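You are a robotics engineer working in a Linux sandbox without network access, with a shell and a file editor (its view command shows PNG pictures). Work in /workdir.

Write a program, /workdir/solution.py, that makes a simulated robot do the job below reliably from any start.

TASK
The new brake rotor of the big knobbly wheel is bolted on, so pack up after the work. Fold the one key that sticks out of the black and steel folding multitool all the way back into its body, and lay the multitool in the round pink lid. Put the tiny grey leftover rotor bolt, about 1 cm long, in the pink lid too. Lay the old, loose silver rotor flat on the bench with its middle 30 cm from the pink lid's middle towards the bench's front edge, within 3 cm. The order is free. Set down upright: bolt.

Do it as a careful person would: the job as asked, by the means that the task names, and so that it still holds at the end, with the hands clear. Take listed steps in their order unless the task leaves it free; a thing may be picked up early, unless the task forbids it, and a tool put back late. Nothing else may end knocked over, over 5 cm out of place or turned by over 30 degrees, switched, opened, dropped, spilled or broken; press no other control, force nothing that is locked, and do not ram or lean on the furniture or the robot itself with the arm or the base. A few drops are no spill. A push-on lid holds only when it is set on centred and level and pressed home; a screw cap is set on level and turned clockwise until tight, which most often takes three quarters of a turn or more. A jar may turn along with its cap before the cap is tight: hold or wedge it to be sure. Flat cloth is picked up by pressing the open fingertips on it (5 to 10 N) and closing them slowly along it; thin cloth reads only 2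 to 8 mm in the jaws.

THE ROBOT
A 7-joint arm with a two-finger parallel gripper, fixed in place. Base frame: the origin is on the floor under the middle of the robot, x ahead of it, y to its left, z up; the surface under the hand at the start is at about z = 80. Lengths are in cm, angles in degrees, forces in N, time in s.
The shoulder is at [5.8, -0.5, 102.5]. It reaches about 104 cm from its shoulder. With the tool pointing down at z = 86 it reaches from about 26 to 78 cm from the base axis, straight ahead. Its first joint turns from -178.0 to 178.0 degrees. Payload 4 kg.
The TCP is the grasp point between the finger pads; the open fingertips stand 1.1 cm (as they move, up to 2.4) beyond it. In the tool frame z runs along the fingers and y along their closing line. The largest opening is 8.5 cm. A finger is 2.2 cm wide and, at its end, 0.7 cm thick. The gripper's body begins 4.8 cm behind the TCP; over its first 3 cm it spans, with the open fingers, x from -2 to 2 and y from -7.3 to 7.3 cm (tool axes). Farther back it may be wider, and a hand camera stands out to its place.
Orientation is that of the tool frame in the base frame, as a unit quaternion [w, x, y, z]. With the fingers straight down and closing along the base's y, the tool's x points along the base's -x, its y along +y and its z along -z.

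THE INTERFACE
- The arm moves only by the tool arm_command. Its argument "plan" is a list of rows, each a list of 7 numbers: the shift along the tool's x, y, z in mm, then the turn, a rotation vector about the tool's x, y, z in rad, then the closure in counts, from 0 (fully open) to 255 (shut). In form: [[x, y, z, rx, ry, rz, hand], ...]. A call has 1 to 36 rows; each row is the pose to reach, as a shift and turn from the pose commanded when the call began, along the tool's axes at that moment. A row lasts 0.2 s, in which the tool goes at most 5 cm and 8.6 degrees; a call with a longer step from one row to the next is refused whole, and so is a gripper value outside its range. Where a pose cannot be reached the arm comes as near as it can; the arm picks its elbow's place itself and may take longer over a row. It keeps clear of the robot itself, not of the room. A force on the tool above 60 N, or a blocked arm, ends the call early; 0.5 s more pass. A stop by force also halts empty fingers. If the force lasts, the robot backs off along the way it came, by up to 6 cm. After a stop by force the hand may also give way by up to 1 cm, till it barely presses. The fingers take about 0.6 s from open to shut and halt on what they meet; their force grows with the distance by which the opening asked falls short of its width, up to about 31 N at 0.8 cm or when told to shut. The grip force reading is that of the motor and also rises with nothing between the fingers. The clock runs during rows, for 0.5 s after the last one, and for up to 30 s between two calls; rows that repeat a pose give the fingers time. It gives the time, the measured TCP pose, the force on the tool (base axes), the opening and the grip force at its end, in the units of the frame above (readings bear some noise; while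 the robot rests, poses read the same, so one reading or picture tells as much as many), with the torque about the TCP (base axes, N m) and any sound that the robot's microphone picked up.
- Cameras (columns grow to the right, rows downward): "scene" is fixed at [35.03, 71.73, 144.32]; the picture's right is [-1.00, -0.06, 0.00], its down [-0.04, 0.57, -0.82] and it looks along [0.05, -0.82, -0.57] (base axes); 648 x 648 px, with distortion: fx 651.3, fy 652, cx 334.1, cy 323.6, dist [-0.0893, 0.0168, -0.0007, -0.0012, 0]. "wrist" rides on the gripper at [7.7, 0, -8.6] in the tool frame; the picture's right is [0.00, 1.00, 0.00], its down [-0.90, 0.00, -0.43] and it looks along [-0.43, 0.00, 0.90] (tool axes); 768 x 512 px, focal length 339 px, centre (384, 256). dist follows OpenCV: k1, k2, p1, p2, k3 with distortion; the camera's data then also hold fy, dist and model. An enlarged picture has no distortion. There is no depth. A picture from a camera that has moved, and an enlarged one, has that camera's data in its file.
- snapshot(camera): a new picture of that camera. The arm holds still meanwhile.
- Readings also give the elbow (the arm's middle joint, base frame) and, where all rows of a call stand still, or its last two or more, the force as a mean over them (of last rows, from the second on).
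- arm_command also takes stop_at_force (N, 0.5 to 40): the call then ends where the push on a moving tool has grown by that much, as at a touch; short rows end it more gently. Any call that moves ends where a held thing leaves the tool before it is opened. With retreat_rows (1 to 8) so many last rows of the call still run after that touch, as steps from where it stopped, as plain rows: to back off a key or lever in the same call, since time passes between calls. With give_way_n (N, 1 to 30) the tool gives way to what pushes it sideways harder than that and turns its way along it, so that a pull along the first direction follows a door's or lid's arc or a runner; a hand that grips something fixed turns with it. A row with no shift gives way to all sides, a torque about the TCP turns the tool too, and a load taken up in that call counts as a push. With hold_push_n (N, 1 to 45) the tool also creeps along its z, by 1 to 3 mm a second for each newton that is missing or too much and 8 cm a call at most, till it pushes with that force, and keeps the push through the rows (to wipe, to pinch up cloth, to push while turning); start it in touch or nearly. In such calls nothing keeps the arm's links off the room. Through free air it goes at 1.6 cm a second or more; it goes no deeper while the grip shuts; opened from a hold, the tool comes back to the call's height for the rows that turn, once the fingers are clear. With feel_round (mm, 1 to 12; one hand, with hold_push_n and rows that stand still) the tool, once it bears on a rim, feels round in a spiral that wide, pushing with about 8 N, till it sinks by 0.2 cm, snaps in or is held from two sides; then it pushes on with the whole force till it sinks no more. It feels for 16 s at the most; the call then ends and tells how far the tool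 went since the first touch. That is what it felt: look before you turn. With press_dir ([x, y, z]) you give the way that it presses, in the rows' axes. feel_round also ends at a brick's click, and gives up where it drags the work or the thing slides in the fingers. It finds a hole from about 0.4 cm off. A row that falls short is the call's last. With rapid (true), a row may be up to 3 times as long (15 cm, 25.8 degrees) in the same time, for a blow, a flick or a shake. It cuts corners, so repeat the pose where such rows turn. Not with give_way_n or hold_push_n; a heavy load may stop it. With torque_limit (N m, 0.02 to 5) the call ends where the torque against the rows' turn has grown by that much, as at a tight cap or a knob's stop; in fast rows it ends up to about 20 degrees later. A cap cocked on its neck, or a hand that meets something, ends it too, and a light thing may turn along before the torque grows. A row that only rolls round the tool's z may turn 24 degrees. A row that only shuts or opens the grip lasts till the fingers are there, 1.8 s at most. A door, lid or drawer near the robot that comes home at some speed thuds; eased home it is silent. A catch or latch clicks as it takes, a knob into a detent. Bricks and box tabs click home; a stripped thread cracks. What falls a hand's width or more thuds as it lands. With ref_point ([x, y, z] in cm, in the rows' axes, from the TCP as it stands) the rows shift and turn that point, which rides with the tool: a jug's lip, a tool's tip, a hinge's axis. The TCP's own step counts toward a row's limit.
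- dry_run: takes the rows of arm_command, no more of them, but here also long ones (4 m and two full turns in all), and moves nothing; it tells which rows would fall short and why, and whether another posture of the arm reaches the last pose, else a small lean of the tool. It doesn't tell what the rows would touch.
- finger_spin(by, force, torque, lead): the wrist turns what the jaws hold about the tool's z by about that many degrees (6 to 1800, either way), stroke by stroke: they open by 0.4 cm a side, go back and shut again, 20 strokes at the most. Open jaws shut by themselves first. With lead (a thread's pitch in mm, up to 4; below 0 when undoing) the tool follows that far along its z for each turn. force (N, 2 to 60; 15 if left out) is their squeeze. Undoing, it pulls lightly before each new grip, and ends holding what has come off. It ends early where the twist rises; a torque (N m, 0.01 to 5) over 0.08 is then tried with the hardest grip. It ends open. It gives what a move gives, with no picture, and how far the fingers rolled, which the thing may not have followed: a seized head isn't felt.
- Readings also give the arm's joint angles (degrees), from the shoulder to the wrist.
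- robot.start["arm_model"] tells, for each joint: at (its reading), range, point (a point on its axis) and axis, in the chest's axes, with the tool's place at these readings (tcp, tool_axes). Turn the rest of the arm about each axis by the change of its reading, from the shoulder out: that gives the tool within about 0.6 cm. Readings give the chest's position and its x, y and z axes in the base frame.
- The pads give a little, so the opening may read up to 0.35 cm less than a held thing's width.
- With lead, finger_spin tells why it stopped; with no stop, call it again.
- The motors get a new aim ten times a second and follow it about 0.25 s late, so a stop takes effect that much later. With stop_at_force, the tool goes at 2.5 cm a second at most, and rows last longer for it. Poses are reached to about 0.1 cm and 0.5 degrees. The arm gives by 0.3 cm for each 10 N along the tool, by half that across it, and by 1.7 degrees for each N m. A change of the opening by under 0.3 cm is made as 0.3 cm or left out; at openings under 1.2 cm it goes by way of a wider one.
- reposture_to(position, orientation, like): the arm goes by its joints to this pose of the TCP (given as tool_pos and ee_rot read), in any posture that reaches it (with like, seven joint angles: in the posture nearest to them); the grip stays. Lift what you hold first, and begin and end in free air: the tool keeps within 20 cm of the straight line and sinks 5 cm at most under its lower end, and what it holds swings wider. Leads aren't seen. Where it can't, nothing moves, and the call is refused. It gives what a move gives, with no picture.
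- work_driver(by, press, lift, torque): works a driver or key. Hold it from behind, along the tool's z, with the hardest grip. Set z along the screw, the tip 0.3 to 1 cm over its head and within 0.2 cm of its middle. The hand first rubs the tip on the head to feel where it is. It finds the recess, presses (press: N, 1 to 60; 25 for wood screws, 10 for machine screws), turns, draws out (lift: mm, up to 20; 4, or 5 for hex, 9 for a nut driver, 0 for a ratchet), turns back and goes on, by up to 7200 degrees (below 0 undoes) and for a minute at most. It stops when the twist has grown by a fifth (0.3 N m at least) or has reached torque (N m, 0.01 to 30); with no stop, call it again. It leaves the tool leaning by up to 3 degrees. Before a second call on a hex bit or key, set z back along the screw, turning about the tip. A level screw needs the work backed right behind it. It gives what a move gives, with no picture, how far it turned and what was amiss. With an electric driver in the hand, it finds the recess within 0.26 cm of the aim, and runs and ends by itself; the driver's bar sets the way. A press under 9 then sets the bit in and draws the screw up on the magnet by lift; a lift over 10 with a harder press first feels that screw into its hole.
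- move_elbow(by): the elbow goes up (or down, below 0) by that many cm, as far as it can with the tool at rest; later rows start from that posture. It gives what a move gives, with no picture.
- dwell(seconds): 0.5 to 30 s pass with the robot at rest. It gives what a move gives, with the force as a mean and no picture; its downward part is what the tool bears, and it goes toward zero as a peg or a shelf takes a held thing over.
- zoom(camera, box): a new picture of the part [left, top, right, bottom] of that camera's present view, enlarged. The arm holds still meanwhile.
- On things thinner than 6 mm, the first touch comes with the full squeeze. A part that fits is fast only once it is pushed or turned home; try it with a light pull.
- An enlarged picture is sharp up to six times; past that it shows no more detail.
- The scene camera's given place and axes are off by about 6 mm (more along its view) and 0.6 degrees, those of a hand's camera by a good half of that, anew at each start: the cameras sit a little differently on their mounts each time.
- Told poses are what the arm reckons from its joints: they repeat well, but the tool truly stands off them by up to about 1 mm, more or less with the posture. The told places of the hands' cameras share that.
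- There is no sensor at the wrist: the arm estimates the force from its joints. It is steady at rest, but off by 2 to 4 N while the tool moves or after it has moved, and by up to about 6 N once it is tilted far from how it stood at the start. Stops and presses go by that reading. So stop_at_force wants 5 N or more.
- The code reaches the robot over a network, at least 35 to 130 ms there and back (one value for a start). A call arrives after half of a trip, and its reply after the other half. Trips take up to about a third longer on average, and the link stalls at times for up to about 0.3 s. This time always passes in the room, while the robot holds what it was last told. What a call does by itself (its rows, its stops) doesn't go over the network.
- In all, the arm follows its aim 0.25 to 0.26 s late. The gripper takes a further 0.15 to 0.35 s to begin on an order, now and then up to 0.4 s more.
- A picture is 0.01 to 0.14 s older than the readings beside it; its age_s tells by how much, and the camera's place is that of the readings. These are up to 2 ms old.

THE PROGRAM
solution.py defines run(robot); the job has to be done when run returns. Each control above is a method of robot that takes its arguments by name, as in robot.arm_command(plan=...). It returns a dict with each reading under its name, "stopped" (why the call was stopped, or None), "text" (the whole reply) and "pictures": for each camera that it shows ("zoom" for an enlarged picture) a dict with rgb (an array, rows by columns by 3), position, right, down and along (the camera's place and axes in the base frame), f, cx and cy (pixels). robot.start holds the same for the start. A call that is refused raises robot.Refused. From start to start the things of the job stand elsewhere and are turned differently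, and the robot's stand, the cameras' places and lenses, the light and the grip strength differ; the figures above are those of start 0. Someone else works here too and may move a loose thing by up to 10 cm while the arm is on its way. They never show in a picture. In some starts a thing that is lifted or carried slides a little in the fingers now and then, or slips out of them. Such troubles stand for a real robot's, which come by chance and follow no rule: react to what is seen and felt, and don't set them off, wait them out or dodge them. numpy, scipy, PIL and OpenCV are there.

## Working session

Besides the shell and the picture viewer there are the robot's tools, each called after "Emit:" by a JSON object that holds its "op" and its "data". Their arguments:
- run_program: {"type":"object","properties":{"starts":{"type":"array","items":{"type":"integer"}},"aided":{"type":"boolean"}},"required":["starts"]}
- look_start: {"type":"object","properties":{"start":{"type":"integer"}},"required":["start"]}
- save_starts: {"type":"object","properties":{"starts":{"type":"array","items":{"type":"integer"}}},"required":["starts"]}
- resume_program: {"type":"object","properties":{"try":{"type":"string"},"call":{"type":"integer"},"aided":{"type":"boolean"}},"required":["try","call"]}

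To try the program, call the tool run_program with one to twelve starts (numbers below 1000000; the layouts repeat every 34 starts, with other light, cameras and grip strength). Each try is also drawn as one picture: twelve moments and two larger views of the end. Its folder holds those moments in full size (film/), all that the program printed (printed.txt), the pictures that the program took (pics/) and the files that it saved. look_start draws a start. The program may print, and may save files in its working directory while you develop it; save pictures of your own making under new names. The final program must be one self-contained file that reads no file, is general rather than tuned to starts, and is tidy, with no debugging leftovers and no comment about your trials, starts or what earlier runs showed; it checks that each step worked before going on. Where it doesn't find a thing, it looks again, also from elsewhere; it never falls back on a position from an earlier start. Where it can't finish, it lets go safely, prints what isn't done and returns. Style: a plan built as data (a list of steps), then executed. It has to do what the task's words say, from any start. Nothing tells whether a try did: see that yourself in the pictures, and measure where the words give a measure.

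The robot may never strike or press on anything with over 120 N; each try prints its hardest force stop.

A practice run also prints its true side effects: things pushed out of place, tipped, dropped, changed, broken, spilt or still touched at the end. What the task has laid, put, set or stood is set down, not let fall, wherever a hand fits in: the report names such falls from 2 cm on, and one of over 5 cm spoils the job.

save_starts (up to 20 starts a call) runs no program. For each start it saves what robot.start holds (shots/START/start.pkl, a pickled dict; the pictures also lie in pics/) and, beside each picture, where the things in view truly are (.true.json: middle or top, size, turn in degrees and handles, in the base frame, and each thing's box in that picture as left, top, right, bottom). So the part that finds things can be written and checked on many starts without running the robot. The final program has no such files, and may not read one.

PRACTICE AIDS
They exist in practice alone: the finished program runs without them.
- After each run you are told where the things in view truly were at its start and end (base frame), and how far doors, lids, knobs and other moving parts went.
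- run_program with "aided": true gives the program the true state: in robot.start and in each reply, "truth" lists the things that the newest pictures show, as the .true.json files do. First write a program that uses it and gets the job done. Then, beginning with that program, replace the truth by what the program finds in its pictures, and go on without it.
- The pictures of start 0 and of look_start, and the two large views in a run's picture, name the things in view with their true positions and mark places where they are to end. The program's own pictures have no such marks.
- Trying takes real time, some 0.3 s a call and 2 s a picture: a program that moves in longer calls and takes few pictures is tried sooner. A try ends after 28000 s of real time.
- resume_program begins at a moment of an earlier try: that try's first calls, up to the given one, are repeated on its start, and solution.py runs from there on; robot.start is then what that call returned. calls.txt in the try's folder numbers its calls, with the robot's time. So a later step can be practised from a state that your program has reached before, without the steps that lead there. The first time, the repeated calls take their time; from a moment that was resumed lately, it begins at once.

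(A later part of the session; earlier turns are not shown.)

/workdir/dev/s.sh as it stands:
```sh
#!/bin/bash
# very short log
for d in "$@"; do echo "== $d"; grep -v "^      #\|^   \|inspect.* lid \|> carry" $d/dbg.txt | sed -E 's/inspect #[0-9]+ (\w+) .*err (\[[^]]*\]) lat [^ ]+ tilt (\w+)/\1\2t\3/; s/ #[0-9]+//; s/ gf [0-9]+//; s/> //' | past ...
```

Emit:
{"op": "run_program", "data": {"starts": [40,45,46,47,51,52,53,54,55,57,58,59], "aided": true}}

```text
start 40: the program ran to its end; ended at 276 s after 151 calls; force stops 0; side effects: none; picture: runs/034_start40/film.png
truly, at the start (base frame, cm): star key middle [28.8, 34.1, 81.4], turned to 152.0 degrees (shut 0.0, open 180.0); folding multitool middle [24.3, 34.5, 80.7], turned -15.0 degrees; pink lid top [73.8, 34.5, 80.2], turned -45.0 degrees; spare bolt middle [37.9, 27.0, 80.5], turned 0.0 degrees; slotted brake rotor middle [31.8, 60.1, 80.1], turned -45.0 degrees; front bench boards top [28.3, 35.4, 80.0], turned -45.0 degrees; three millimetre key middle [25.8, 32.7, 80.7], turned to -0.0 degrees (shut 0.0, open 180.0); cross-head key middle [25.9, 33.8, 80.7], turned to -0.0 degrees (shut 0.0, open 180.0); five millimetre key middle [23.2, 35.1, 80.7], turned to -0.0 degrees (shut 0.0, open 180.0); four millimetre key middle [22.6, 34.1, 80.7], turned to -0.0 degrees (shut 0.0, open 180.0); thinnest hex key middle [22.6, 36.4, 80.7], turned to -0.0 degrees (shut 0.0, open 180.0); pink tub lid middle [73.8, 34.5, 80.6], turned -45.0 degrees; rotor bolt middle [59.5, 65.0, 115.3], turned -43.0 degrees; rotor bolt middle [60.8, 64.6, 117.1], turned -43.0 degrees; rotor bolt middle [58.0, 66.5, 115.4], turned -43.0 degrees; wavy brake rotor middle [59.1, 66.0, 117.3], turned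 -43.0 degrees
truly, at the end (base frame, cm): star key middle [71.8, 35.9, 80.9], turned to -0.0 degrees (shut 0.0, open 180.0); folding multitool middle [73.1, 37.1, 80.9], turned -166.0 degrees; pink lid top [73.8, 34.5, 80.2], turned -45.0 degrees; spare bolt middle [74.7, 31.0, 80.7], turned -16.0 degrees; slotted brake rotor middle [52.9, 13.5, 80.1], turned -41.0 degrees; front bench boards top [28.3, 35.4, 80.0], turned -45.0 degrees
truly, parts that move: star key turns from 0 (shut) to 180 (open) degrees: 152 at the start, -0 to 152.1 on the way, -0 at the end; three millimetre key turns from 0 (shut) to 180 (open) degrees: -0 at the start, -0 to -0 on the way, -0 at the end; cross-head key turns from 0 (shut) to 180 (open) degrees: -0 at the start, -0 to -0 on the way, -0 at the end; five millimetre key turns from 0 (shut) to 180 (open) degrees: -0 at the start, -0 to -0 on the way, -0 at the end; four millimetre key turns from 0 (shut) to 180 (open) degrees: -0 at the start, -0 to -0 on the way, -0 at the end; thinnest hex key turns from 0 (shut) to 180 (open) degrees: -0 at the start, -0 to -0 on the way, -0 at the end; pliers handle turns from 0 (shut) to 32 (open) degrees: 0 at the start, 0 to 0 on the way, 0 at the end; inner race turns from 0 (shut) to 360 (open) degrees: 0 at the start, 0 to 0 on the way, 0 at the end
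All done.
time 276 calls 151

start 45: the program ran to its end; ended at 374 s after 197 calls; force stops 0; side effects: none; picture: runs/034_start45/film.png
truly, at the start (base frame, cm): star key middle [39.5, 33.5, 81.4], turned to 152.0 degrees (shut 0.0, open 180.0); folding multitool middle [35.9, 30.9, 80.7], turned 25.0 degrees; pink lid top [73.8, 34.5, 80.2], turned -45.0 degrees; spare bolt middle [53.0, 10.3, 80.5], turned -71.0 degrees; slotted brake rotor middle [32.6, 59.2, 80.1], turned -39.0 degrees; front bench boards top [28.3, 35.4, 80.0], turned -45.0 degrees; thinnest hex key middle [33.3, 31.2, 80.7], turned to -0.0 degrees (shut 0.0, open 180.0); five millimetre key middle [34.6, 30.6, 80.7], turned to -0.0 degrees (shut 0.0, open 180.0); four millimetre key middle [34.8, 29.5, 80.7], turned to -0.0 degrees (shut 0.0, open 180.0); cross-head key middle [37.6, 31.4, 80.7], turned to -0.0 degrees (shut 0.0, open 180.0); three millimetre key middle [38.2, 30.5, 80.7], turned to -0.0 degrees (shut 0.0, open 180.0)
truly, at the end (base frame, cm): star key middle [72.0, 35.9, 80.9], turned to -0.0 degrees (shut 0.0, open 180.0); folding multitool middle [73.4, 37.0, 80.9], turned -166.0 degrees; pink lid top [73.8, 34.5, 80.2], turned -45.0 degrees; spare bolt middle [74.7, 30.9, 80.7], turned 115.0 degrees; slotted brake rotor middle [52.6, 13.2, 80.1], turned -41.0 degrees; front bench boards top [28.3, 35.4, 80.0], turned -45.0 degrees
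truly, parts that move: star key turns from 0 (shut) to 180 (open) degrees: 152 at the start, -0 to 152 on the way, -0 at the end; thinnest hex key turns from 0 (shut) to 180 (open) degrees: -0 at the start, -0 to -0 on the way, -0 at the end; five millimetre key turns from 0 (shut) to 180 (open) degrees: -0 at the start, -0 to -0 on the way, -0 at the end; four millimetre key turns from 0 (shut) to 180 (open) degrees: -0 at the start, -0 to -0 on the way, -0 at the end; cross-head key turns from 0 (shut) to 180 (open) degrees: -0 at the start, -0 to -0 on the way, -0 at the end; three millimetre key turns from 0 (shut) to 180 (open) degrees: -0 at the start, -0 to -0 on the way, -0 at the end; pliers handle turns from 0 (shut) to 32 (open) degrees: 0 at the start, 0 to 0 on the way, 0 at the end; inner race turns from 0 (shut) to 360 (open) degrees: 0 at the start, 0 to 0 on the way, 0 at the end
Working on 'the bolt stands in the lid': the fingers missed it and read 0.0 cm.
All done.
time 374 calls 197

start 46: the program ran to its end; ended at 312 s after 173 calls; force stops 0; side effects: none; picture: runs/034_start46/film.png
truly, at the start (base frame, cm): star key middle [60.3, 14.8, 81.4], turned to 152.0 degrees (shut 0.0, open 180.0); folding multitool middle [56.5, 17.2, 80.7], turned -43.0 degrees; pink lid top [80.9, 34.5, 80.2], turned -45.0 degrees; spare bolt middle [47.4, 30.5, 80.5], turned -85.0 degrees; slotted brake rotor middle [38.9, 60.1, 80.1], turned -45.0 degrees; front bench boards top [35.3, 35.4, 80.0], turned -45.0 degrees; four millimetre key middle [54.8, 17.7, 80.7], turned to -0.0 degrees (shut 0.0, open 180.0); thinnest hex key middle [55.8, 19.7, 80.7], turned to -0.0 degrees (shut 0.0, open 180.0); five millimetre key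 middle [55.8, 18.3, 80.7], turned to -0.0 degrees (shut 0.0, open 180.0); three millimetre key middle [57.0, 14.9, 80.7], turned to -0.0 degrees (shut 0.0, open 180.0); cross-head key middle [57.6, 15.8, 80.7], turned to -0.0 degrees (shut 0.0, open 180.0)
truly, at the end (base frame, cm): star key middle [78.9, 36.0, 80.9], turned to -0.0 degrees (shut 0.0, open 180.0); folding multitool middle [80.3, 37.1, 80.9], turned -169.0 degrees; pink lid top [80.8, 34.5, 80.2], turned -45.0 degrees; spare bolt middle [81.5, 30.9, 80.7], turned -98.0 degrees; slotted brake rotor middle [59.4, 13.4, 80.1], turned -41.0 degrees; front bench boards top [35.3, 35.4, 80.0], turned -45.0 degrees
truly, parts that move: star key turns from 0 (shut) to 180 (open) degrees: 152 at the start, -0 to 152.1 on the way, -0 at the end; four millimetre key turns from 0 (shut) to 180 (open) degrees: -0 at the start, -0 to -0 on the way, -0 at the end; thinnest hex key turns from 0 (shut) to 180 (open) degrees: -0 at the start, -0 to -0 on the way, -0 at the end; five millimetre key turns from 0 (shut) to 180 (open) degrees: -0 at the start, -0 to -0 on the way, -0 at the end; three millimetre key turns from 0 (shut) to 180 (open) degrees: -0 at the start, -0 to -0 on the way, -0 at the end; cross-head key turns from 0 (shut) to 180 (open) degrees: -0 at the start, -0 to -0 on the way, -0 at the end; pliers handle turns from 0 (shut) to 32 (open) degrees: 0 at the start, 0 to 0 on the way, 0 at the end; spanner jaw slides from 0 (shut) to 26 (open) mm: 12 at the start, 12 to 12 on the way, 12 at the end
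Working on 'the multitool lies in the lid': it slipped out of the fingers.
All done.
time 312 calls 173

start 47: the program ran to its end; ended at 265 s after 158 calls; force stops 0; side effects: none; picture: runs/034_start47/film.png
truly, at the start (base frame, cm): star key middle [56.1, 23.5, 81.4], turned to 152.0 degrees (shut 0.0, open 180.0); folding multitool middle [51.6, 23.8, 80.7], turned -14.0 degrees; pink lid top [77.3, 31.0, 80.2], turned -45.0 degrees; spare bolt middle [41.0, 21.2, 80.5], turned 40.0 degrees; slotted brake rotor middle [35.3, 56.6, 80.1], turned -45.0 degrees; front bench boards top [31.8, 31.8, 80.0], turned -45.0 degrees; thinnest hex key middle [49.9, 25.6, 80.7], turned to -0.0 degrees (shut 0.0, open 180.0); four millimetre key middle [49.9, 23.4, 80.7], turned to -0.0 degrees (shut 0.0, open 180.0); five millimetre key middle [50.5, 24.4, 80.7], turned to -0.0 degrees (shut 0.0, open 180.0); cross-head key middle [53.2, 23.1, 80.7], turned to -0.0 degrees (shut 0.0, open 180.0); three millimetre key middle [53.1, 22.0, 80.7], turned to -0.0 degrees (shut 0.0, open 180.0); rotor bolt middle [64.3, 61.0, 117.1], turned -43.0 degrees; wavy brake rotor middle [62.6, 62.4, 117.3], turned -43.0 degrees
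truly, at the end (base frame, cm): star key middle [75.5, 32.5, 80.9], turned to -0.0 degrees (shut 0.0, open 180.0); folding multitool middle [76.9, 33.6, 80.9], turned -169.0 degrees; pink lid top [77.3, 31.0, 80.2], turned -45.0 degrees; spare bolt middle [77.8, 27.4, 80.7], turned 29.0 degrees; slotted brake rotor middle [56.0, 9.5, 80.1], turned -41.0 degrees; front bench boards top [31.8, 31.8, 80.0], turned -45.0 degrees
truly, parts that move: star key turns from 0 (shut) to 180 (open) degrees: 152 at the start, -0 to 152.1 on the way, -0 at the end; thinnest hex key turns from 0 (shut) to 180 (open) degrees: -0 at the start, -0 to -0 on the way, -0 at the end; four millimetre key turns from 0 (shut) to 180 (open) degrees: -0 at the start, -0 to -0 on the way, -0 at the end; five millimetre key turns from 0 (shut) to 180 (open) degrees: -0 at the start, -0 to -0 on the way, -0 at the end; cross-head key turns from 0 (shut) to 180 (open) degrees: -0 at the start, -0 to -0 on the way, -0 at the end; three millimetre key turns from 0 (shut) to 180 (open) degrees: -0 at the start, -0 to -0 on the way, -0 at the end; mountain bike axle turns from 0 (shut) to 360 (open) degrees: -0 at the start, -0 to -0 on the way, -0 at the end; pliers handle turns from 0 (shut) to 32 (open) degrees: 0 at the start, 0 to 0 on the way, 0 at the end
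All done.
time 265 calls 158

start 51: the program ran to its end; ended at 298 s after 170 calls; force stops 0; side effects: none; picture: runs/034_start51/film.png
truly, at the start (base frame, cm): star key middle [44.8, 41.9, 81.4], turned to 152.0 degrees (shut 0.0, open 180.0); folding multitool middle [40.4, 41.0, 80.7], turned 0.0 degrees; pink lid top [73.8, 34.5, 80.2], turned -45.0 degrees; spare bolt middle [43.2, 14.4, 80.5], turned -36.0 degrees; slotted brake rotor middle [31.8, 60.1, 80.1], turned -45.0 degrees; front bench boards top [28.3, 35.4, 80.0], turned -45.0 degrees; four millimetre key middle [38.9, 40.2, 80.7], turned to -0.0 degrees (shut 0.0, open 180.0); five millimetre key middle [39.2, 41.3, 80.7], turned to -0.0 degrees (shut 0.0, open 180.0); thinnest hex key middle [38.3, 42.4, 80.7], turned to -0.0 degrees (shut 0.0, open 180.0); three millimetre key middle [42.4, 39.7, 80.7], turned to -0.0 degrees (shut 0.0, open 180.0); cross-head key middle [42.2, 40.8, 80.7], turned to -0.0 degrees (shut 0.0, open 180.0)
truly, at the end (base frame, cm): star key middle [71.9, 35.8, 80.9], turned to -0.0 degrees (shut 0.0, open 180.0); folding multitool middle [73.3, 37.0, 80.9], turned -166.0 degrees; pink lid top [73.7, 34.5, 80.2], turned -45.0 degrees; spare bolt middle [74.4, 31.0, 80.7], turned -34.0 degrees; slotted brake rotor middle [52.3, 13.2, 80.1], turned -42.0 degrees; front bench boards top [28.3, 35.4, 80.0], turned -45.0 degrees
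truly, parts that move: star key turns from 0 (shut) to 180 (open) degrees: 152 at the start, -0 to 152 on the way, -0 at the end; four millimetre key turns from 0 (shut) to 180 (open) degrees: -0 at the start, -0 to -0 on the way, -0 at the end; five millimetre key turns from 0 (shut) to 180 (open) degrees: -0 at the start, -0 to -0 on the way, -0 at the end; thinnest hex key turns from 0 (shut) to 180 (open) degrees: -0 at the start, -0 to -0 on the way, -0 at the end; three millimetre key turns from 0 (shut) to 180 (open) degrees: -0 at the start, -0 to -0 on the way, -0 at the end; cross-head key turns from 0 (shut) to 180 (open) degrees: -0 at the start, -0 to -0 on the way, -0 at the end; mountain bike axle turns from 0 (shut) to 360 (open) degrees: -0 at the start, -0 to -0 on the way, -0 at the end; wheel cassette turns from 0 (shut) to 360 (open) degrees: 0 at the start, 0 to 0 on the way, 0 at the end
Working on 'the key is folded into the multitool': it slipped out of the fingers.
All done.
time 298 calls 170

start 52: the program ran to its end; ended at 276 s after 153 calls; force stops 0; side effects: none; picture: runs/034_start52/film.png
truly, at the start (base frame, cm): star key middle [43.7, 18.0, 81.4], turned to 152.0 degrees (shut 0.0, open 180.0); folding multitool middle [46.9, 14.8, 80.7], turned 125.0 degrees; pink lid top [73.8, 41.6, 80.2], turned -45.0 degrees; spare bolt middle [55.8, 33.3, 80.5], turned -109.0 degrees; slotted brake rotor middle [31.8, 67.2, 80.1], turned -45.0 degrees; front bench boards top [28.3, 42.4, 80.0], turned -45.0 degrees; three millimetre key middle [46.9, 17.1, 80.7], turned to -0.0 degrees (shut 0.0, open 180.0); cross-head key middle [46.1, 16.4, 80.7], turned to -0.0 degrees (shut 0.0, open 180.0); four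 millimetre key middle [48.4, 14.0, 80.7], turned to -0.0 degrees (shut 0.0, open 180.0); five millimetre key middle [47.4, 13.6, 80.7], turned to -0.0 degrees (shut 0.0, open 180.0); thinnest hex key middle [47.0, 12.3, 80.7], turned to -0.0 degrees (shut 0.0, open 180.0); pink tub lid middle [73.8, 41.6, 80.6], turned -45.0 degrees; cable adjuster middle [79.2, 50.9, 80.4], turned 177.0 degrees; combination pliers middle [86.1, 35.6, 80.5], turned -128.0 degrees; pliers handle middle [87.1, 34.2, 80.5], turned to 0.0 degrees (shut 0.0, open 32.0)
truly, at the end (base frame, cm): star key middle [72.0, 43.1, 80.9], turned to -0.0 degrees (shut 0.0, open 180.0); folding multitool middle [73.3, 44.4, 80.9], turned -161.0 degrees; pink lid top [73.6, 41.5, 80.2], turned -45.0 degrees; spare bolt middle [74.7, 38.3, 80.7], turned -113.0 degrees; slotted brake rotor middle [52.4, 20.8, 80.1], turned -42.0 degrees; front bench boards top [28.3, 42.4, 80.0], turned -45.0 degrees
truly, parts that move: star key turns from 0 (shut) to 180 (open) degrees: 152 at the start, -0 to 152 on the way, -0 at the end; three millimetre key turns from 0 (shut) to 180 (open) degrees: -0 at the start, -0 to -0 on the way, -0 at the end; cross-head key turns from 0 (shut) to 180 (open) degrees: -0 at the start, -0 to -0 on the way, -0 at the end; four millimetre key turns from 0 (shut) to 180 (open) degrees: -0 at the start, -0 to -0 on the way, -0 at the end; five millimetre key turns from 0 (shut) to 180 (open) degrees: -0 at the start, -0 to -0 on the way, -0 at the end; thinnest hex key turns from 0 (shut) to 180 (open) degrees: -0 at the start, -0 to -0 on the way, -0 at the end; pliers handle turns from 0 (shut) to 32 (open) degrees: 0 at the start, 0 to 0 on the way, 0 at the end; mountain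 bike axle turns from 0 (shut) to 360 (open) degrees: -0 at the start, -0 to -0 on the way, -0 at the end
All done.
time 276 calls 153

start 53: the program ran to its end; ended at 273 s after 155 calls; force stops 0; side effects: none; picture: runs/034_start53/film.png
truly, at the start (base frame, cm): star key middle [52.4, 12.0, 81.4], turned to 152.0 degrees (shut 0.0, open 180.0); folding multitool middle [56.7, 13.2, 80.7], turned -176.0 degrees; pink lid top [77.4, 38.0, 80.2], turned -45.0 degrees; spare bolt middle [50.7, 20.7, 80.5], turned 116.0 degrees; slotted brake rotor middle [35.4, 63.6, 80.1], turned -45.0 degrees; front bench boards top [31.8, 38.9, 80.0], turned -45.0 degrees
truly, at the end (base frame, cm): star key middle [75.4, 39.2, 80.9], turned to -0.0 degrees (shut 0.0, open 180.0); folding multitool middle [76.8, 40.4, 80.9], turned -165.0 degrees; pink lid top [77.3, 38.0, 80.2], turned -45.0 degrees; spare bolt middle [78.2, 34.4, 80.7], turned 118.0 degrees; slotted brake rotor middle [56.4, 16.9, 80.1], turned -41.0 degrees; front bench boards top [31.8, 38.9, 80.0], turned -45.0 degrees
truly, parts that move: star key turns from 0 (shut) to 180 (open) degrees: 152 at the start, 0 to 152.1 on the way, -0 at the end; three millimetre key turns from 0 (shut) to 180 (open) degrees: -0 at the start, -0 to -0 on the way, -0 at the end; cross-head key turns from 0 (shut) to 180 (open) degrees: -0 at the start, -0 to -0 on the way, -0 at the end; four millimetre key turns from 0 (shut) to 180 (open) degrees: -0 at the start, -0 to -0 on the way, -0 at the end; five millimetre key turns from 0 (shut) to 180 (open) degrees: -0 at the start, -0 to -0 on the way, -0 at the end; thinnest hex key turns from 0 (shut) to 180 (open) degrees: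 -0 at the start, -0 to -0 on the way, -0 at the end; pliers handle turns from 0 (shut) to 32 (open) degrees: 0 at the start, 0 to 0 on the way, 0 at the end; inner race turns from 0 (shut) to 360 (open) degrees: 0 at the start, 0 to 0 on the way, 0 at the end
All done.
time 273 calls 155

start 54: the program ran to its end; ended at 270 s after 152 calls; force stops 0; side effects: none; picture: runs/034_start54/film.png
truly, at the start (base frame, cm): star key middle [36.0, 44.2, 81.4], turned to 152.0 degrees (shut 0.0, open 180.0); folding multitool middle [37.1, 39.8, 80.7], turned 93.0 degrees; pink lid top [70.3, 38.1, 80.2], turned -45.0 degrees; spare bolt middle [63.6, 12.0, 80.5], turned 143.0 degrees; slotted brake rotor middle [25.9, 63.3, 80.1], turned -114.0 degrees; front bench boards top [24.7, 38.9, 80.0], turned -45.0 degrees; thinnest hex key middle [35.9, 37.6, 80.7], turned to -0.0 degrees (shut 0.0, open 180.0); five millimetre key middle [36.9, 38.6, 80.7], turned to -0.0 degrees (shut 0.0, open 180.0); four millimetre key middle [38.0, 38.3, 80.7], turned to -0.0 degrees (shut 0.0, open 180.0); cross-head key middle [37.3, 41.6, 80.7], turned to -0.0 degrees (shut 0.0, open 180.0); three millimetre key middle [38.3, 41.8, 80.7], turned to -0.0 degrees (shut 0.0, open 180.0)
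truly, at the end (base frame, cm): star key middle [68.3, 39.3, 80.9], turned to 0.5 degrees (shut 0.0, open 180.0); folding multitool middle [69.5, 40.6, 80.9], turned -162.0 degrees; pink lid top [70.2, 38.0, 80.2], turned -45.0 degrees; spare bolt middle [71.3, 34.7, 80.7], turned 159.0 degrees; slotted brake rotor middle [49.1, 16.9, 80.1], turned -115.0 degrees; front bench boards top [24.7, 38.9, 80.0], turned -45.0 degrees; cross-head key middle [67.8, 40.3, 80.9], turned to -0.0 degrees (shut 0.0, open 180.0); three millimetre key middle [67.3, 41.2, 80.9], turned to -0.0 degrees (shut 0.0, open 180.0)
truly, parts that move: star key turns from 0 (shut) to 180 (open) degrees: 152 at the start, 0.5 to 152.1 on the way, 0.5 at the end; thinnest hex key turns from 0 (shut) to 180 (open) degrees: -0 at the start, -0 to -0 on the way, -0 at the end; five millimetre key turns from 0 (shut) to 180 (open) degrees: -0 at the start, -0 to -0 on the way, -0 at the end; four millimetre key turns from 0 (shut) to 180 (open) degrees: -0 at the start, -0 to -0 on the way, -0 at the end; cross-head key turns from 0 (shut) to 180 (open) degrees: -0 at the start, -0 to -0 on the way, -0 at the end; three millimetre key turns from 0 (shut) to 180 (open) degrees: -0 at the start, -0 to -0 on the way, -0 at the end; pliers handle turns from 0 (shut) to 32 (open) degrees: 0 at the start, 0 to 0 on the way, 0 at the end; inner race turns from 0 (shut) to 360 (open) degrees: 0 at the start, 0 to 0 on the way, 0 at the end
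All done.
time 270 calls 152

start 55: the program ran to its end; ended at 271 s after 153 calls; force stops 0; side effects: none; picture: runs/034_start55/film.png
truly, at the start (base frame, cm): star key middle [36.9, -33.9, 81.4], turned to 152.0 degrees (shut 0.0, open 180.0); folding multitool middle [35.3, -29.7, 80.7], turned -80.0 degrees; pink lid top [71.6, -27.8, 80.2], turned -90.0 degrees; spare bolt middle [46.3, -38.3, 80.5], turned 124.0 degrees; slotted brake rotor middle [59.4, 20.4, 80.1], turned -175.0 degrees; front bench boards top [40.0, 5.0, 80.0], turned -90.0 degrees; wavy brake rotor middle [83.4, 4.8, 117.3], turned -88.0 degrees; thinnest hex key middle [36.2, -27.3, 80.7], turned to -0.0 degrees (shut 0.0, open 180.0); pink tub lid middle [71.6, -27.8, 80.6], turned -90.0 degrees; five millimetre key middle [35.3, -28.4, 80.7], turned to -0.0 degrees (shut 0.0, open 180.0); mountain bike wheel middle [86.3, 4.9, 116.5], turned -88.0 degrees; four millimetre key middle [34.2, -28.3, 80.7], turned to -0.0 degrees (shut 0.0, open 180.0); cross-head key middle [35.3, -31.5, 80.7], turned to -0.0 degrees (shut 0.0, open 180.0); three millimetre key middle [34.3, -31.8, 80.7], turned to -0.0 degrees (shut 0.0, open 180.0); cable adjuster middle [81.9, -25.0, 80.4], turned 132.0 degrees; wheel cassette middle [92.0, 5.1, 114.9], turned to 0.0 degrees (shut 0.0, open 360.0)
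truly, at the end (base frame, cm): star key middle [71.3, -25.8, 80.9], turned to -0.0 degrees (shut 0.0, open 180.0); folding multitool middle [73.1, -26.1, 80.9], turned 144.0 degrees; pink lid top [71.5, -27.8, 80.2], turned -90.0 degrees; spare bolt middle [69.3, -30.8, 80.7], turned 141.0 degrees; slotted brake rotor middle [41.8, -27.9, 80.1], turned -175.0 degrees; front bench boards top [40.0, 5.0, 80.0], turned -90.0 degrees; cross-head key middle [71.8, -24.8, 80.9], turned to -0.0 degrees (shut 0.0, open 180.0); three millimetre key middle [72.3, -23.8, 80.9], turned to -0.0 degrees (shut 0.0, open 180.0); pink tub lid middle [71.5, -27.8, 80.6], turned -90.0 degrees
truly, parts that move: star key turns from 0 (shut) to 180 (open) degrees: 152 at the start, -0 to 152.1 on the way, -0 at the end; thinnest hex key turns from 0 (shut) to 180 (open) degrees: -0 at the start, -0 to -0 on the way, -0 at the end; five millimetre key turns from 0 (shut) to 180 (open) degrees: -0 at the start, -0 to -0 on the way, -0 at the end; four millimetre key turns from 0 (shut) to 180 (open) degrees: -0 at the start, -0 to -0 on the way, -0 at the end; cross-head key turns from 0 (shut) to 180 (open) degrees: -0 at the start, -0 to -0 on the way, -0 at the end; three millimetre key turns from 0 (shut) to 180 (open) degrees: -0 at the start, -0 to -0 on the way, -0 at the end; wheel cassette turns from 0 (shut) to 360 (open) degrees: 0 at the start, 0 to 0 on the way, 0 at the end; pliers handle turns from 0 (shut) to 32 (open) degrees: 0 at the start, 0 to 0 on the way, 0 at the end
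All done.
time 271 calls 153

start 57: the program ran to its end; ended at 358 s after 199 calls; force stops 0; side effects: none; picture: runs/034_start57/film.png
truly, at the start (base frame, cm): star key middle [38.3, -24.6, 81.4], turned to 152.0 degrees (shut 0.0, open 180.0); folding multitool middle [34.8, -21.8, 80.7], turned -50.0 degrees; pink lid top [71.6, -22.8, 80.2], turned -90.0 degrees; spare bolt middle [50.5, -23.1, 80.5], turned 124.0 degrees; slotted brake rotor middle [60.0, 25.0, 80.1], turned -90.0 degrees; front bench boards top [40.0, 10.0, 80.0], turned -90.0 degrees; three millimetre key middle [35.0, -24.1, 80.7], turned to -0.0 degrees (shut 0.0, open 180.0); cross-head key middle [35.7, -23.3, 80.7], turned to -0.0 degrees (shut 0.0, open 180.0); four millimetre key middle [33.2, -21.2, 80.7], turned to -0.0 degrees (shut 0.0, open 180.0); five millimetre key middle [34.2, -20.7, 80.7], turned to -0.0 degrees (shut 0.0, open 180.0); thinnest hex key middle [34.4, -19.3, 80.7], turned to -0.0 degrees (shut 0.0, open 180.0)
truly, at the end (base frame, cm): star key middle [71.4, -20.3, 80.9], turned to -0.0 degrees (shut 0.0, open 180.0); folding multitool middle [73.2, -20.5, 80.9], turned 148.0 degrees; pink lid top [71.5, -22.8, 80.2], turned -90.0 degrees; spare bolt middle [69.5, -25.9, 80.7], turned -151.0 degrees; slotted brake rotor middle [41.5, -22.7, 80.1], turned -86.0 degrees; front bench boards top [40.0, 10.0, 80.0], turned -90.0 degrees; cross-head key middle [71.9, -19.3, 80.9], turned to -0.0 degrees (shut 0.0, open 180.0); pink tub lid middle [71.5, -22.8, 80.6], turned -90.0 degrees; three millimetre key middle [72.3, -18.3, 80.9], turned to -0.0 degrees (shut 0.0, open 180.0); five millimetre key middle [74.2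, -21.4, 80.9], turned to -0.0 degrees (shut 0.0, open 180.0); thinnest hex key middle [74.4, -22.8, 80.9], turned to -0.0 degrees (shut 0.0, open 180.0); four millimetre key middle [75.0, -20.6, 80.9], turned to -0.0 degrees (shut 0.0, open 180.0)
truly, parts that move: star key turns from 0 (shut) to 180 (open) degrees: 152 at the start, -0 to 152.1 on the way, -0 at the end; three millimetre key turns from 0 (shut) to 180 (open) degrees: -0 at the start, -0 to -0 on the way, -0 at the end; cross-head key turns from 0 (shut) to 180 (open) degrees: -0 at the start, -0 to -0 on the way, -0 at the end; four millimetre key turns from 0 (shut) to 180 (open) degrees: -0 at the start, -0 to -0 on the way, -0 at the end; five millimetre key turns from 0 (shut) to 180 (open) degrees: -0 at the start, -0 to -0 on the way, -0 at the end; thinnest hex key turns from 0 (shut) to 180 (open) degrees: -0 at the start, -0 to -0 on the way, -0 at the end; pliers handle turns from 0 (shut) to 32 (open) degrees: 0 at the start, 0 to 0 on the way, 0 at the end
Working on 'the key is folded into the multitool': it slipped out of the fingers.
Working on 'the bolt stands in the lid': it slipped out of the fingers.
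All done.
time 358 calls 199

start 58: the program ran to its end; ended at 327 s after 190 calls; force stops 0; side effects: none; picture: runs/034_start58/film.png
truly, at the start (base frame, cm): star key middle [32.8, 26.9, 81.4], turned to 152.0 degrees (shut 0.0, open 180.0); folding multitool middle [28.8, 24.9, 80.7], turned 16.0 degrees; pink lid top [70.3, 38.1, 80.2], turned -45.0 degrees; spare bolt middle [58.1, 8.3, 80.5], turned 30.0 degrees; slotted brake rotor middle [28.3, 63.7, 80.1], turned -45.0 degrees; front bench boards top [24.7, 38.9, 80.0], turned -45.0 degrees; cross-head key middle [30.6, 25.1, 80.7], turned to -0.0 degrees (shut 0.0, open 180.0); three millimetre key middle [31.1, 24.1, 80.7], turned to -0.0 degrees (shut 0.0, open 180.0); thinnest hex key middle [26.4, 25.6, 80.7], turned to -0.0 degrees (shut 0.0, open 180.0); five millimetre key middle [27.6, 24.8, 80.7], turned to -0.0 degrees (shut 0.0, open 180.0); four millimetre key middle [27.6, 23.7, 80.7], turned to -0.0 degrees (shut 0.0, open 180.0)
truly, at the end (base frame, cm): star key middle [68.0, 39.2, 80.9], turned to -0.0 degrees (shut 0.0, open 180.0); folding multitool middle [69.3, 40.5, 80.9], turned -162.0 degrees; pink lid top [70.2, 38.0, 80.2], turned -45.0 degrees; spare bolt middle [71.3, 34.6, 80.7], turned 49.0 degrees; slotted brake rotor middle [49.1, 16.9, 80.1], turned -50.0 degrees; front bench boards top [24.7, 38.9, 80.0], turned -45.0 degrees; cross-head key middle [67.5, 40.2, 80.9], turned to -0.0 degrees (shut 0.0, open 180.0); three millimetre key middle [67.0, 41.2, 80.9], turned to -0.0 degrees (shut 0.0, open 180.0)
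truly, parts that move: star key turns from 0 (shut) to 180 (open) degrees: 152 at the start, -0 to 152 on the way, -0 at the end; cross-head key turns from 0 (shut) to 180 (open) degrees: -0 at the start, -0 to -0 on the way, -0 at the end; three millimetre key turns from 0 (shut) to 180 (open) degrees: -0 at the start, -0 to -0 on the way, -0 at the end; thinnest hex key turns from 0 (shut) to 180 (open) degrees: -0 at the start, -0 to -0 on the way, -0 at the end; five millimetre key turns from 0 (shut) to 180 (open) degrees: -0 at the start, -0 to -0 on the way, -0 at the end; four millimetre key turns from 0 (shut) to 180 (open) degrees: -0 at the start, -0 to -0 on the way, -0 at the end; pliers handle turns from 0 (shut) to 32 (open) degrees: 0 at the start, 0 to 0 on the way, 0 at the end
All done.
time 327 calls 190

start 59: the program ran to its end; ended at 372 s after 202 calls; force stops 0; side effects: none; picture: runs/034_start59/film.png
truly, at the start (base frame, cm): star key middle [39.5, 21.3, 81.4], turned to 152.0 degrees (shut 0.0, open 180.0); folding multitool middle [35.5, 23.3, 80.7], turned -37.0 degrees; pink lid top [73.8, 34.5, 80.2], turned -45.0 degrees; spare bolt middle [61.7, 5.1, 80.5], turned -137.0 degrees; slotted brake rotor middle [31.8, 60.1, 80.1], turned -45.0 degrees; front bench boards top [28.3, 35.4, 80.0], turned -45.0 degrees; three millimetre key middle [36.2, 21.1, 80.7], turned to -0.0 degrees (shut 0.0, open 180.0); cross-head key middle [36.7, 22.1, 80.7], turned to -0.0 degrees (shut 0.0, open 180.0); four millimetre key middle [33.8, 23.6, 80.7], turned to -0.0 degrees (shut 0.0, open 180.0); five millimetre key middle [34.7, 24.3, 80.7], turned to -0.0 degrees (shut 0.0, open 180.0); thinnest hex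 key middle [34.6, 25.7, 80.7], turned to -0.0 degrees (shut 0.0, open 180.0)
truly, at the end (base frame, cm): star key middle [71.9, 36.0, 80.9], turned to 0.1 degrees (shut 0.0, open 180.0); folding multitool middle [73.3, 37.2, 80.9], turned -166.0 degrees; pink lid top [73.8, 34.5, 80.2], turned -45.0 degrees; spare bolt middle [74.6, 31.1, 80.7], turned 174.0 degrees; slotted brake rotor middle [52.9, 13.3, 80.1], turned -41.0 degrees; front bench boards top [28.3, 35.4, 80.0], turned -45.0 degrees
truly, parts that move: star key turns from 0 (shut) to 180 (open) degrees: 152 at the start, 0.1 to 152.1 on the way, 0.1 at the end; three millimetre key turns from 0 (shut) to 180 (open) degrees: -0 at the start, -0 to -0 on the way, -0 at the end; cross-head key turns from 0 (shut) to 180 (open) degrees: -0 at the start, -0 to -0 on the way, -0 at the end; four millimetre key turns from 0 (shut) to 180 (open) degrees: -0 at the start, -0 to -0 on the way, -0 at the end; five millimetre key turns from 0 (shut) to 180 (open) degrees: -0 at the start, -0 to -0 on the way, -0 at the end; thinnest hex key turns from 0 (shut) to 180 (open) degrees: -0 at the start, -0 to -0 on the way, -0 at the end; pliers handle turns from 0 (shut) to 32 (open) degrees: 0 at the start, 0 to 0 on the way, 0 at the end
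Working on 'the multitool lies in the lid': it slipped out of the fingers.
Working on 'the bolt stands in the lid': the fingers missed it and read 0.0 cm.
All done.
time 372 calls 202
```

```bash
cd /workdir; dev/s.sh runs/034_start{45,57,58,59}; grep -h "WRONG" runs/034*/dbg.txt | head
```

```text
== runs/034_start45
 look_round; mount [ 0.11 0.06 0.72 -0.48] inward 45.4 edge 28.0; multitool[-0.07 -0.02]t0 dyaw 0.7 key 152.0; take_multitool; took 3.88; touch -0.01; multitool[0.04 0.03]t0 dyaw 0.9 key 152.0; swing_key; took 0.44; multitool[ 0. -0.04]t0 dyaw 0.0 key 105.3; swing_key; took 0.44; multitool[-0. -0.03]t0 dyaw 0.1 key 63.1; press_key; touch -0.00; multitool[-0.09 -0. ]t0 dyaw 0.4 key -0.0; multitool[-0.09 -0.02]t0 dyaw 0.4 key -0.0; take_multitool; took 3.92; touch -0.02; multitool[0.2 0.08]t0 dyaw -0.2 key -0.0; bolt[-0.04 -0.06]t0; stand_bolt_in_lid;Working on 'the bolt stands in the lid': the fingers missed it and read 0.0 cm.; let_go; bolt[-0.1 -0.06]t74; tip_bolt_up; pinch twist -266 lean 5 askew 0 d 38.8; touch 0.03; took 0.92; touch 0.08; bolt[ 0.03 -0.02]t0; stand_bolt_in_lid; took 0.88; touch -0.01; bolt[-0.06 -0.01]t0; rotor[-0.03 -0.08]t0; touch -0.05; rotor[-0.06 -0. ]t0; multitool[0.15 0.08]t0 dyaw -0.2 key -0.0; multitool[0.18 0.08]t0 dyaw -0.5 key -0.0; bolt[-0.07 -0.06]t0; rotor[-0.05 -0.04]t0;All done.;time 374 calls 197
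== runs/034_start57
 look_round; mount [-0.09 -0.01 0.77 -0.05] inward -0.1 edge 23.0; multitool[-0.07 -0.02]t0 dyaw 0.7 key 152.0; take_multitool; took 3.88;Working on 'the key is folded into the multitool': it slipped out of the fingers.; let_go; multitool[ 0. -0.08]t0 dyaw -0.2 key 152.0; swing_key; took 0.44; multitool[-0.06 -0.09]t0 dyaw 0.3 key 107.2; swing_key; took 0.44; multitool[-0.05 -0.03]t0 dyaw -0.3 key 66.6; press_key; touch 0.01; multitool[-0.01 -0.02]t0 dyaw -0.0 key -0.0; multitool[ 0.02 -0.01]t0 dyaw 0.1 key -0.0; take_multitool; took 3.88; touch 0.52; multitool[ 0.03 -0.03]t0 dyaw -0.1 key -0.0; bolt[-0.05 -0.04]t0; stand_bolt_in_lid; took 0.88;Working on 'the bolt stands in the lid': it slipped out of the fingers.; let_go; bolt[-0.08 -0.08]t74; tip_bolt_up; pinch twist -192 lean 5 askew 0 d 17.1; touch -0.03; took 0.92; touch -0.02; bolt[-0.03 -0.07]t0; stand_bolt_in_lid; took 0.92; touch -0.03; bolt[-0.02 0.01]t0; rotor[-0.08 -0.03]t0; touch -0.06; rotor[-0.08 -0.03]t0; multitool[ 0.11 -0.1 ]t0 dyaw 0.0 key -0.0; multitool[ 0. -0.03]t0 dyaw 0.0 key -0.0; bolt[-0.02 -0.01]t0; rotor[-0.1 -0.05]t0;All done.;time 358 calls 199
== runs/034_start58
 look_round; mount [0.21 0.32 0.18 0.28] inward 45.3 edge 28.2; multitool[0.02 0.05]t0 dyaw -0.2 key 152.0; take_multitool; took 3.88; touch 0.00; multitool[-0.02 0.05]t0 dyaw -0.6 key 152.0; swing_key; took 0.43; multitool[0.01 0.08]t0 dyaw -0.5 key 111.1; swing_key; took 0.43; multitool[-0.05 0.09]t0 dyaw 0.0 key 85.0; swing_key; took 0.43; multitool[-0.04 0.06]t0 dyaw -0.2 key 57.9; press_key; touch -0.03; multitool[0.03 0.03]t0 dyaw -0.9 key -0.0; multitool[0.02 0.04]t0 dyaw -0.4 key -0.0; take_multitool; took 3.92; touch -0.02; multitool[-0.06 0.05]t0 dyaw -0.1 key -0.0; bolt[-0.09 0.05]t0; stand_bolt_in_lid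; took 0.92; touch -0.03; bolt[-0.11 0.06]t0; rotor[-0.15 -0.02]t0; touch 0.03; rotor[-0.04 0.06]t0; touch -0.05; rotor[-0.06 0.06]t0; multitool[0.08 0.11]t0 dyaw -0.3 key -0.0; multitool[0.06 0.05]t0 dyaw -0.2 key -0.0; bolt[-0.09 0.07]t0; rotor[-0.05 0.09]t0;All done.;time 327 calls 190
== runs/034_start59
 look_round; mount [-0.1 0.11 0.21 0.22] inward 45.4 edge 28.0; multitool[-0.01 0.11]t0 dyaw -0.2 key 152.0; take_multitool; took 3.92; touch -0.01; multitool[-0.05 0.06]t0 dyaw 0.4 key 152.0; swing_key; took 0.43; multitool[-0.01 0.03]t0 dyaw 0.4 key 106.1; swing_key; took 0.43; multitool[0.04 0.03]t0 dyaw -0.4 key 64.1; press_key; touch 0.05; multitool[0.01 0. ]t0 dyaw -0.2 key 0.1; multitool[-0.03 -0. ]t0 dyaw -0.4 key 0.1; take_multitool; took 3.89;Working on 'the multitool lies in the lid': it slipped out of the fingers.; let_go; multitool[-0.04 -0.02]t0 dyaw 0.2 key 0.1; take_multitool; took 3.92; touch 0.06; multitool[0.02 0.01]t0 dyaw -0.3 key 0.1; bolt[-0.07 0. ]t0; stand_bolt_in_lid;Working on 'the bolt stands in the lid': the fingers missed it and read 0.0 cm.; let_go; bolt[-0.01 -0.04]t74; tip_bolt_up; pinch twist -76 lean 5 askew 0 d 26.8; touch 0.05; took 0.89; touch -0.06; bolt[0.03 0.01]t0; stand_bolt_in_lid; took 0.89; touch -0.03; bolt[-0.09 0.02]t0; rotor[-0.04 0.04]t0; touch -0.08; rotor[-0.03 0.04]t0; multitool[-0.01 0.02]t0 dyaw -0.4 key 0.1; multitool[-0.01 0.02]t0 dyaw -0.4 key 0.1; bolt[-0.07 0. ]t0; rotor[-0.05 0.04]t0;All done.;time 372 calls 202
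```

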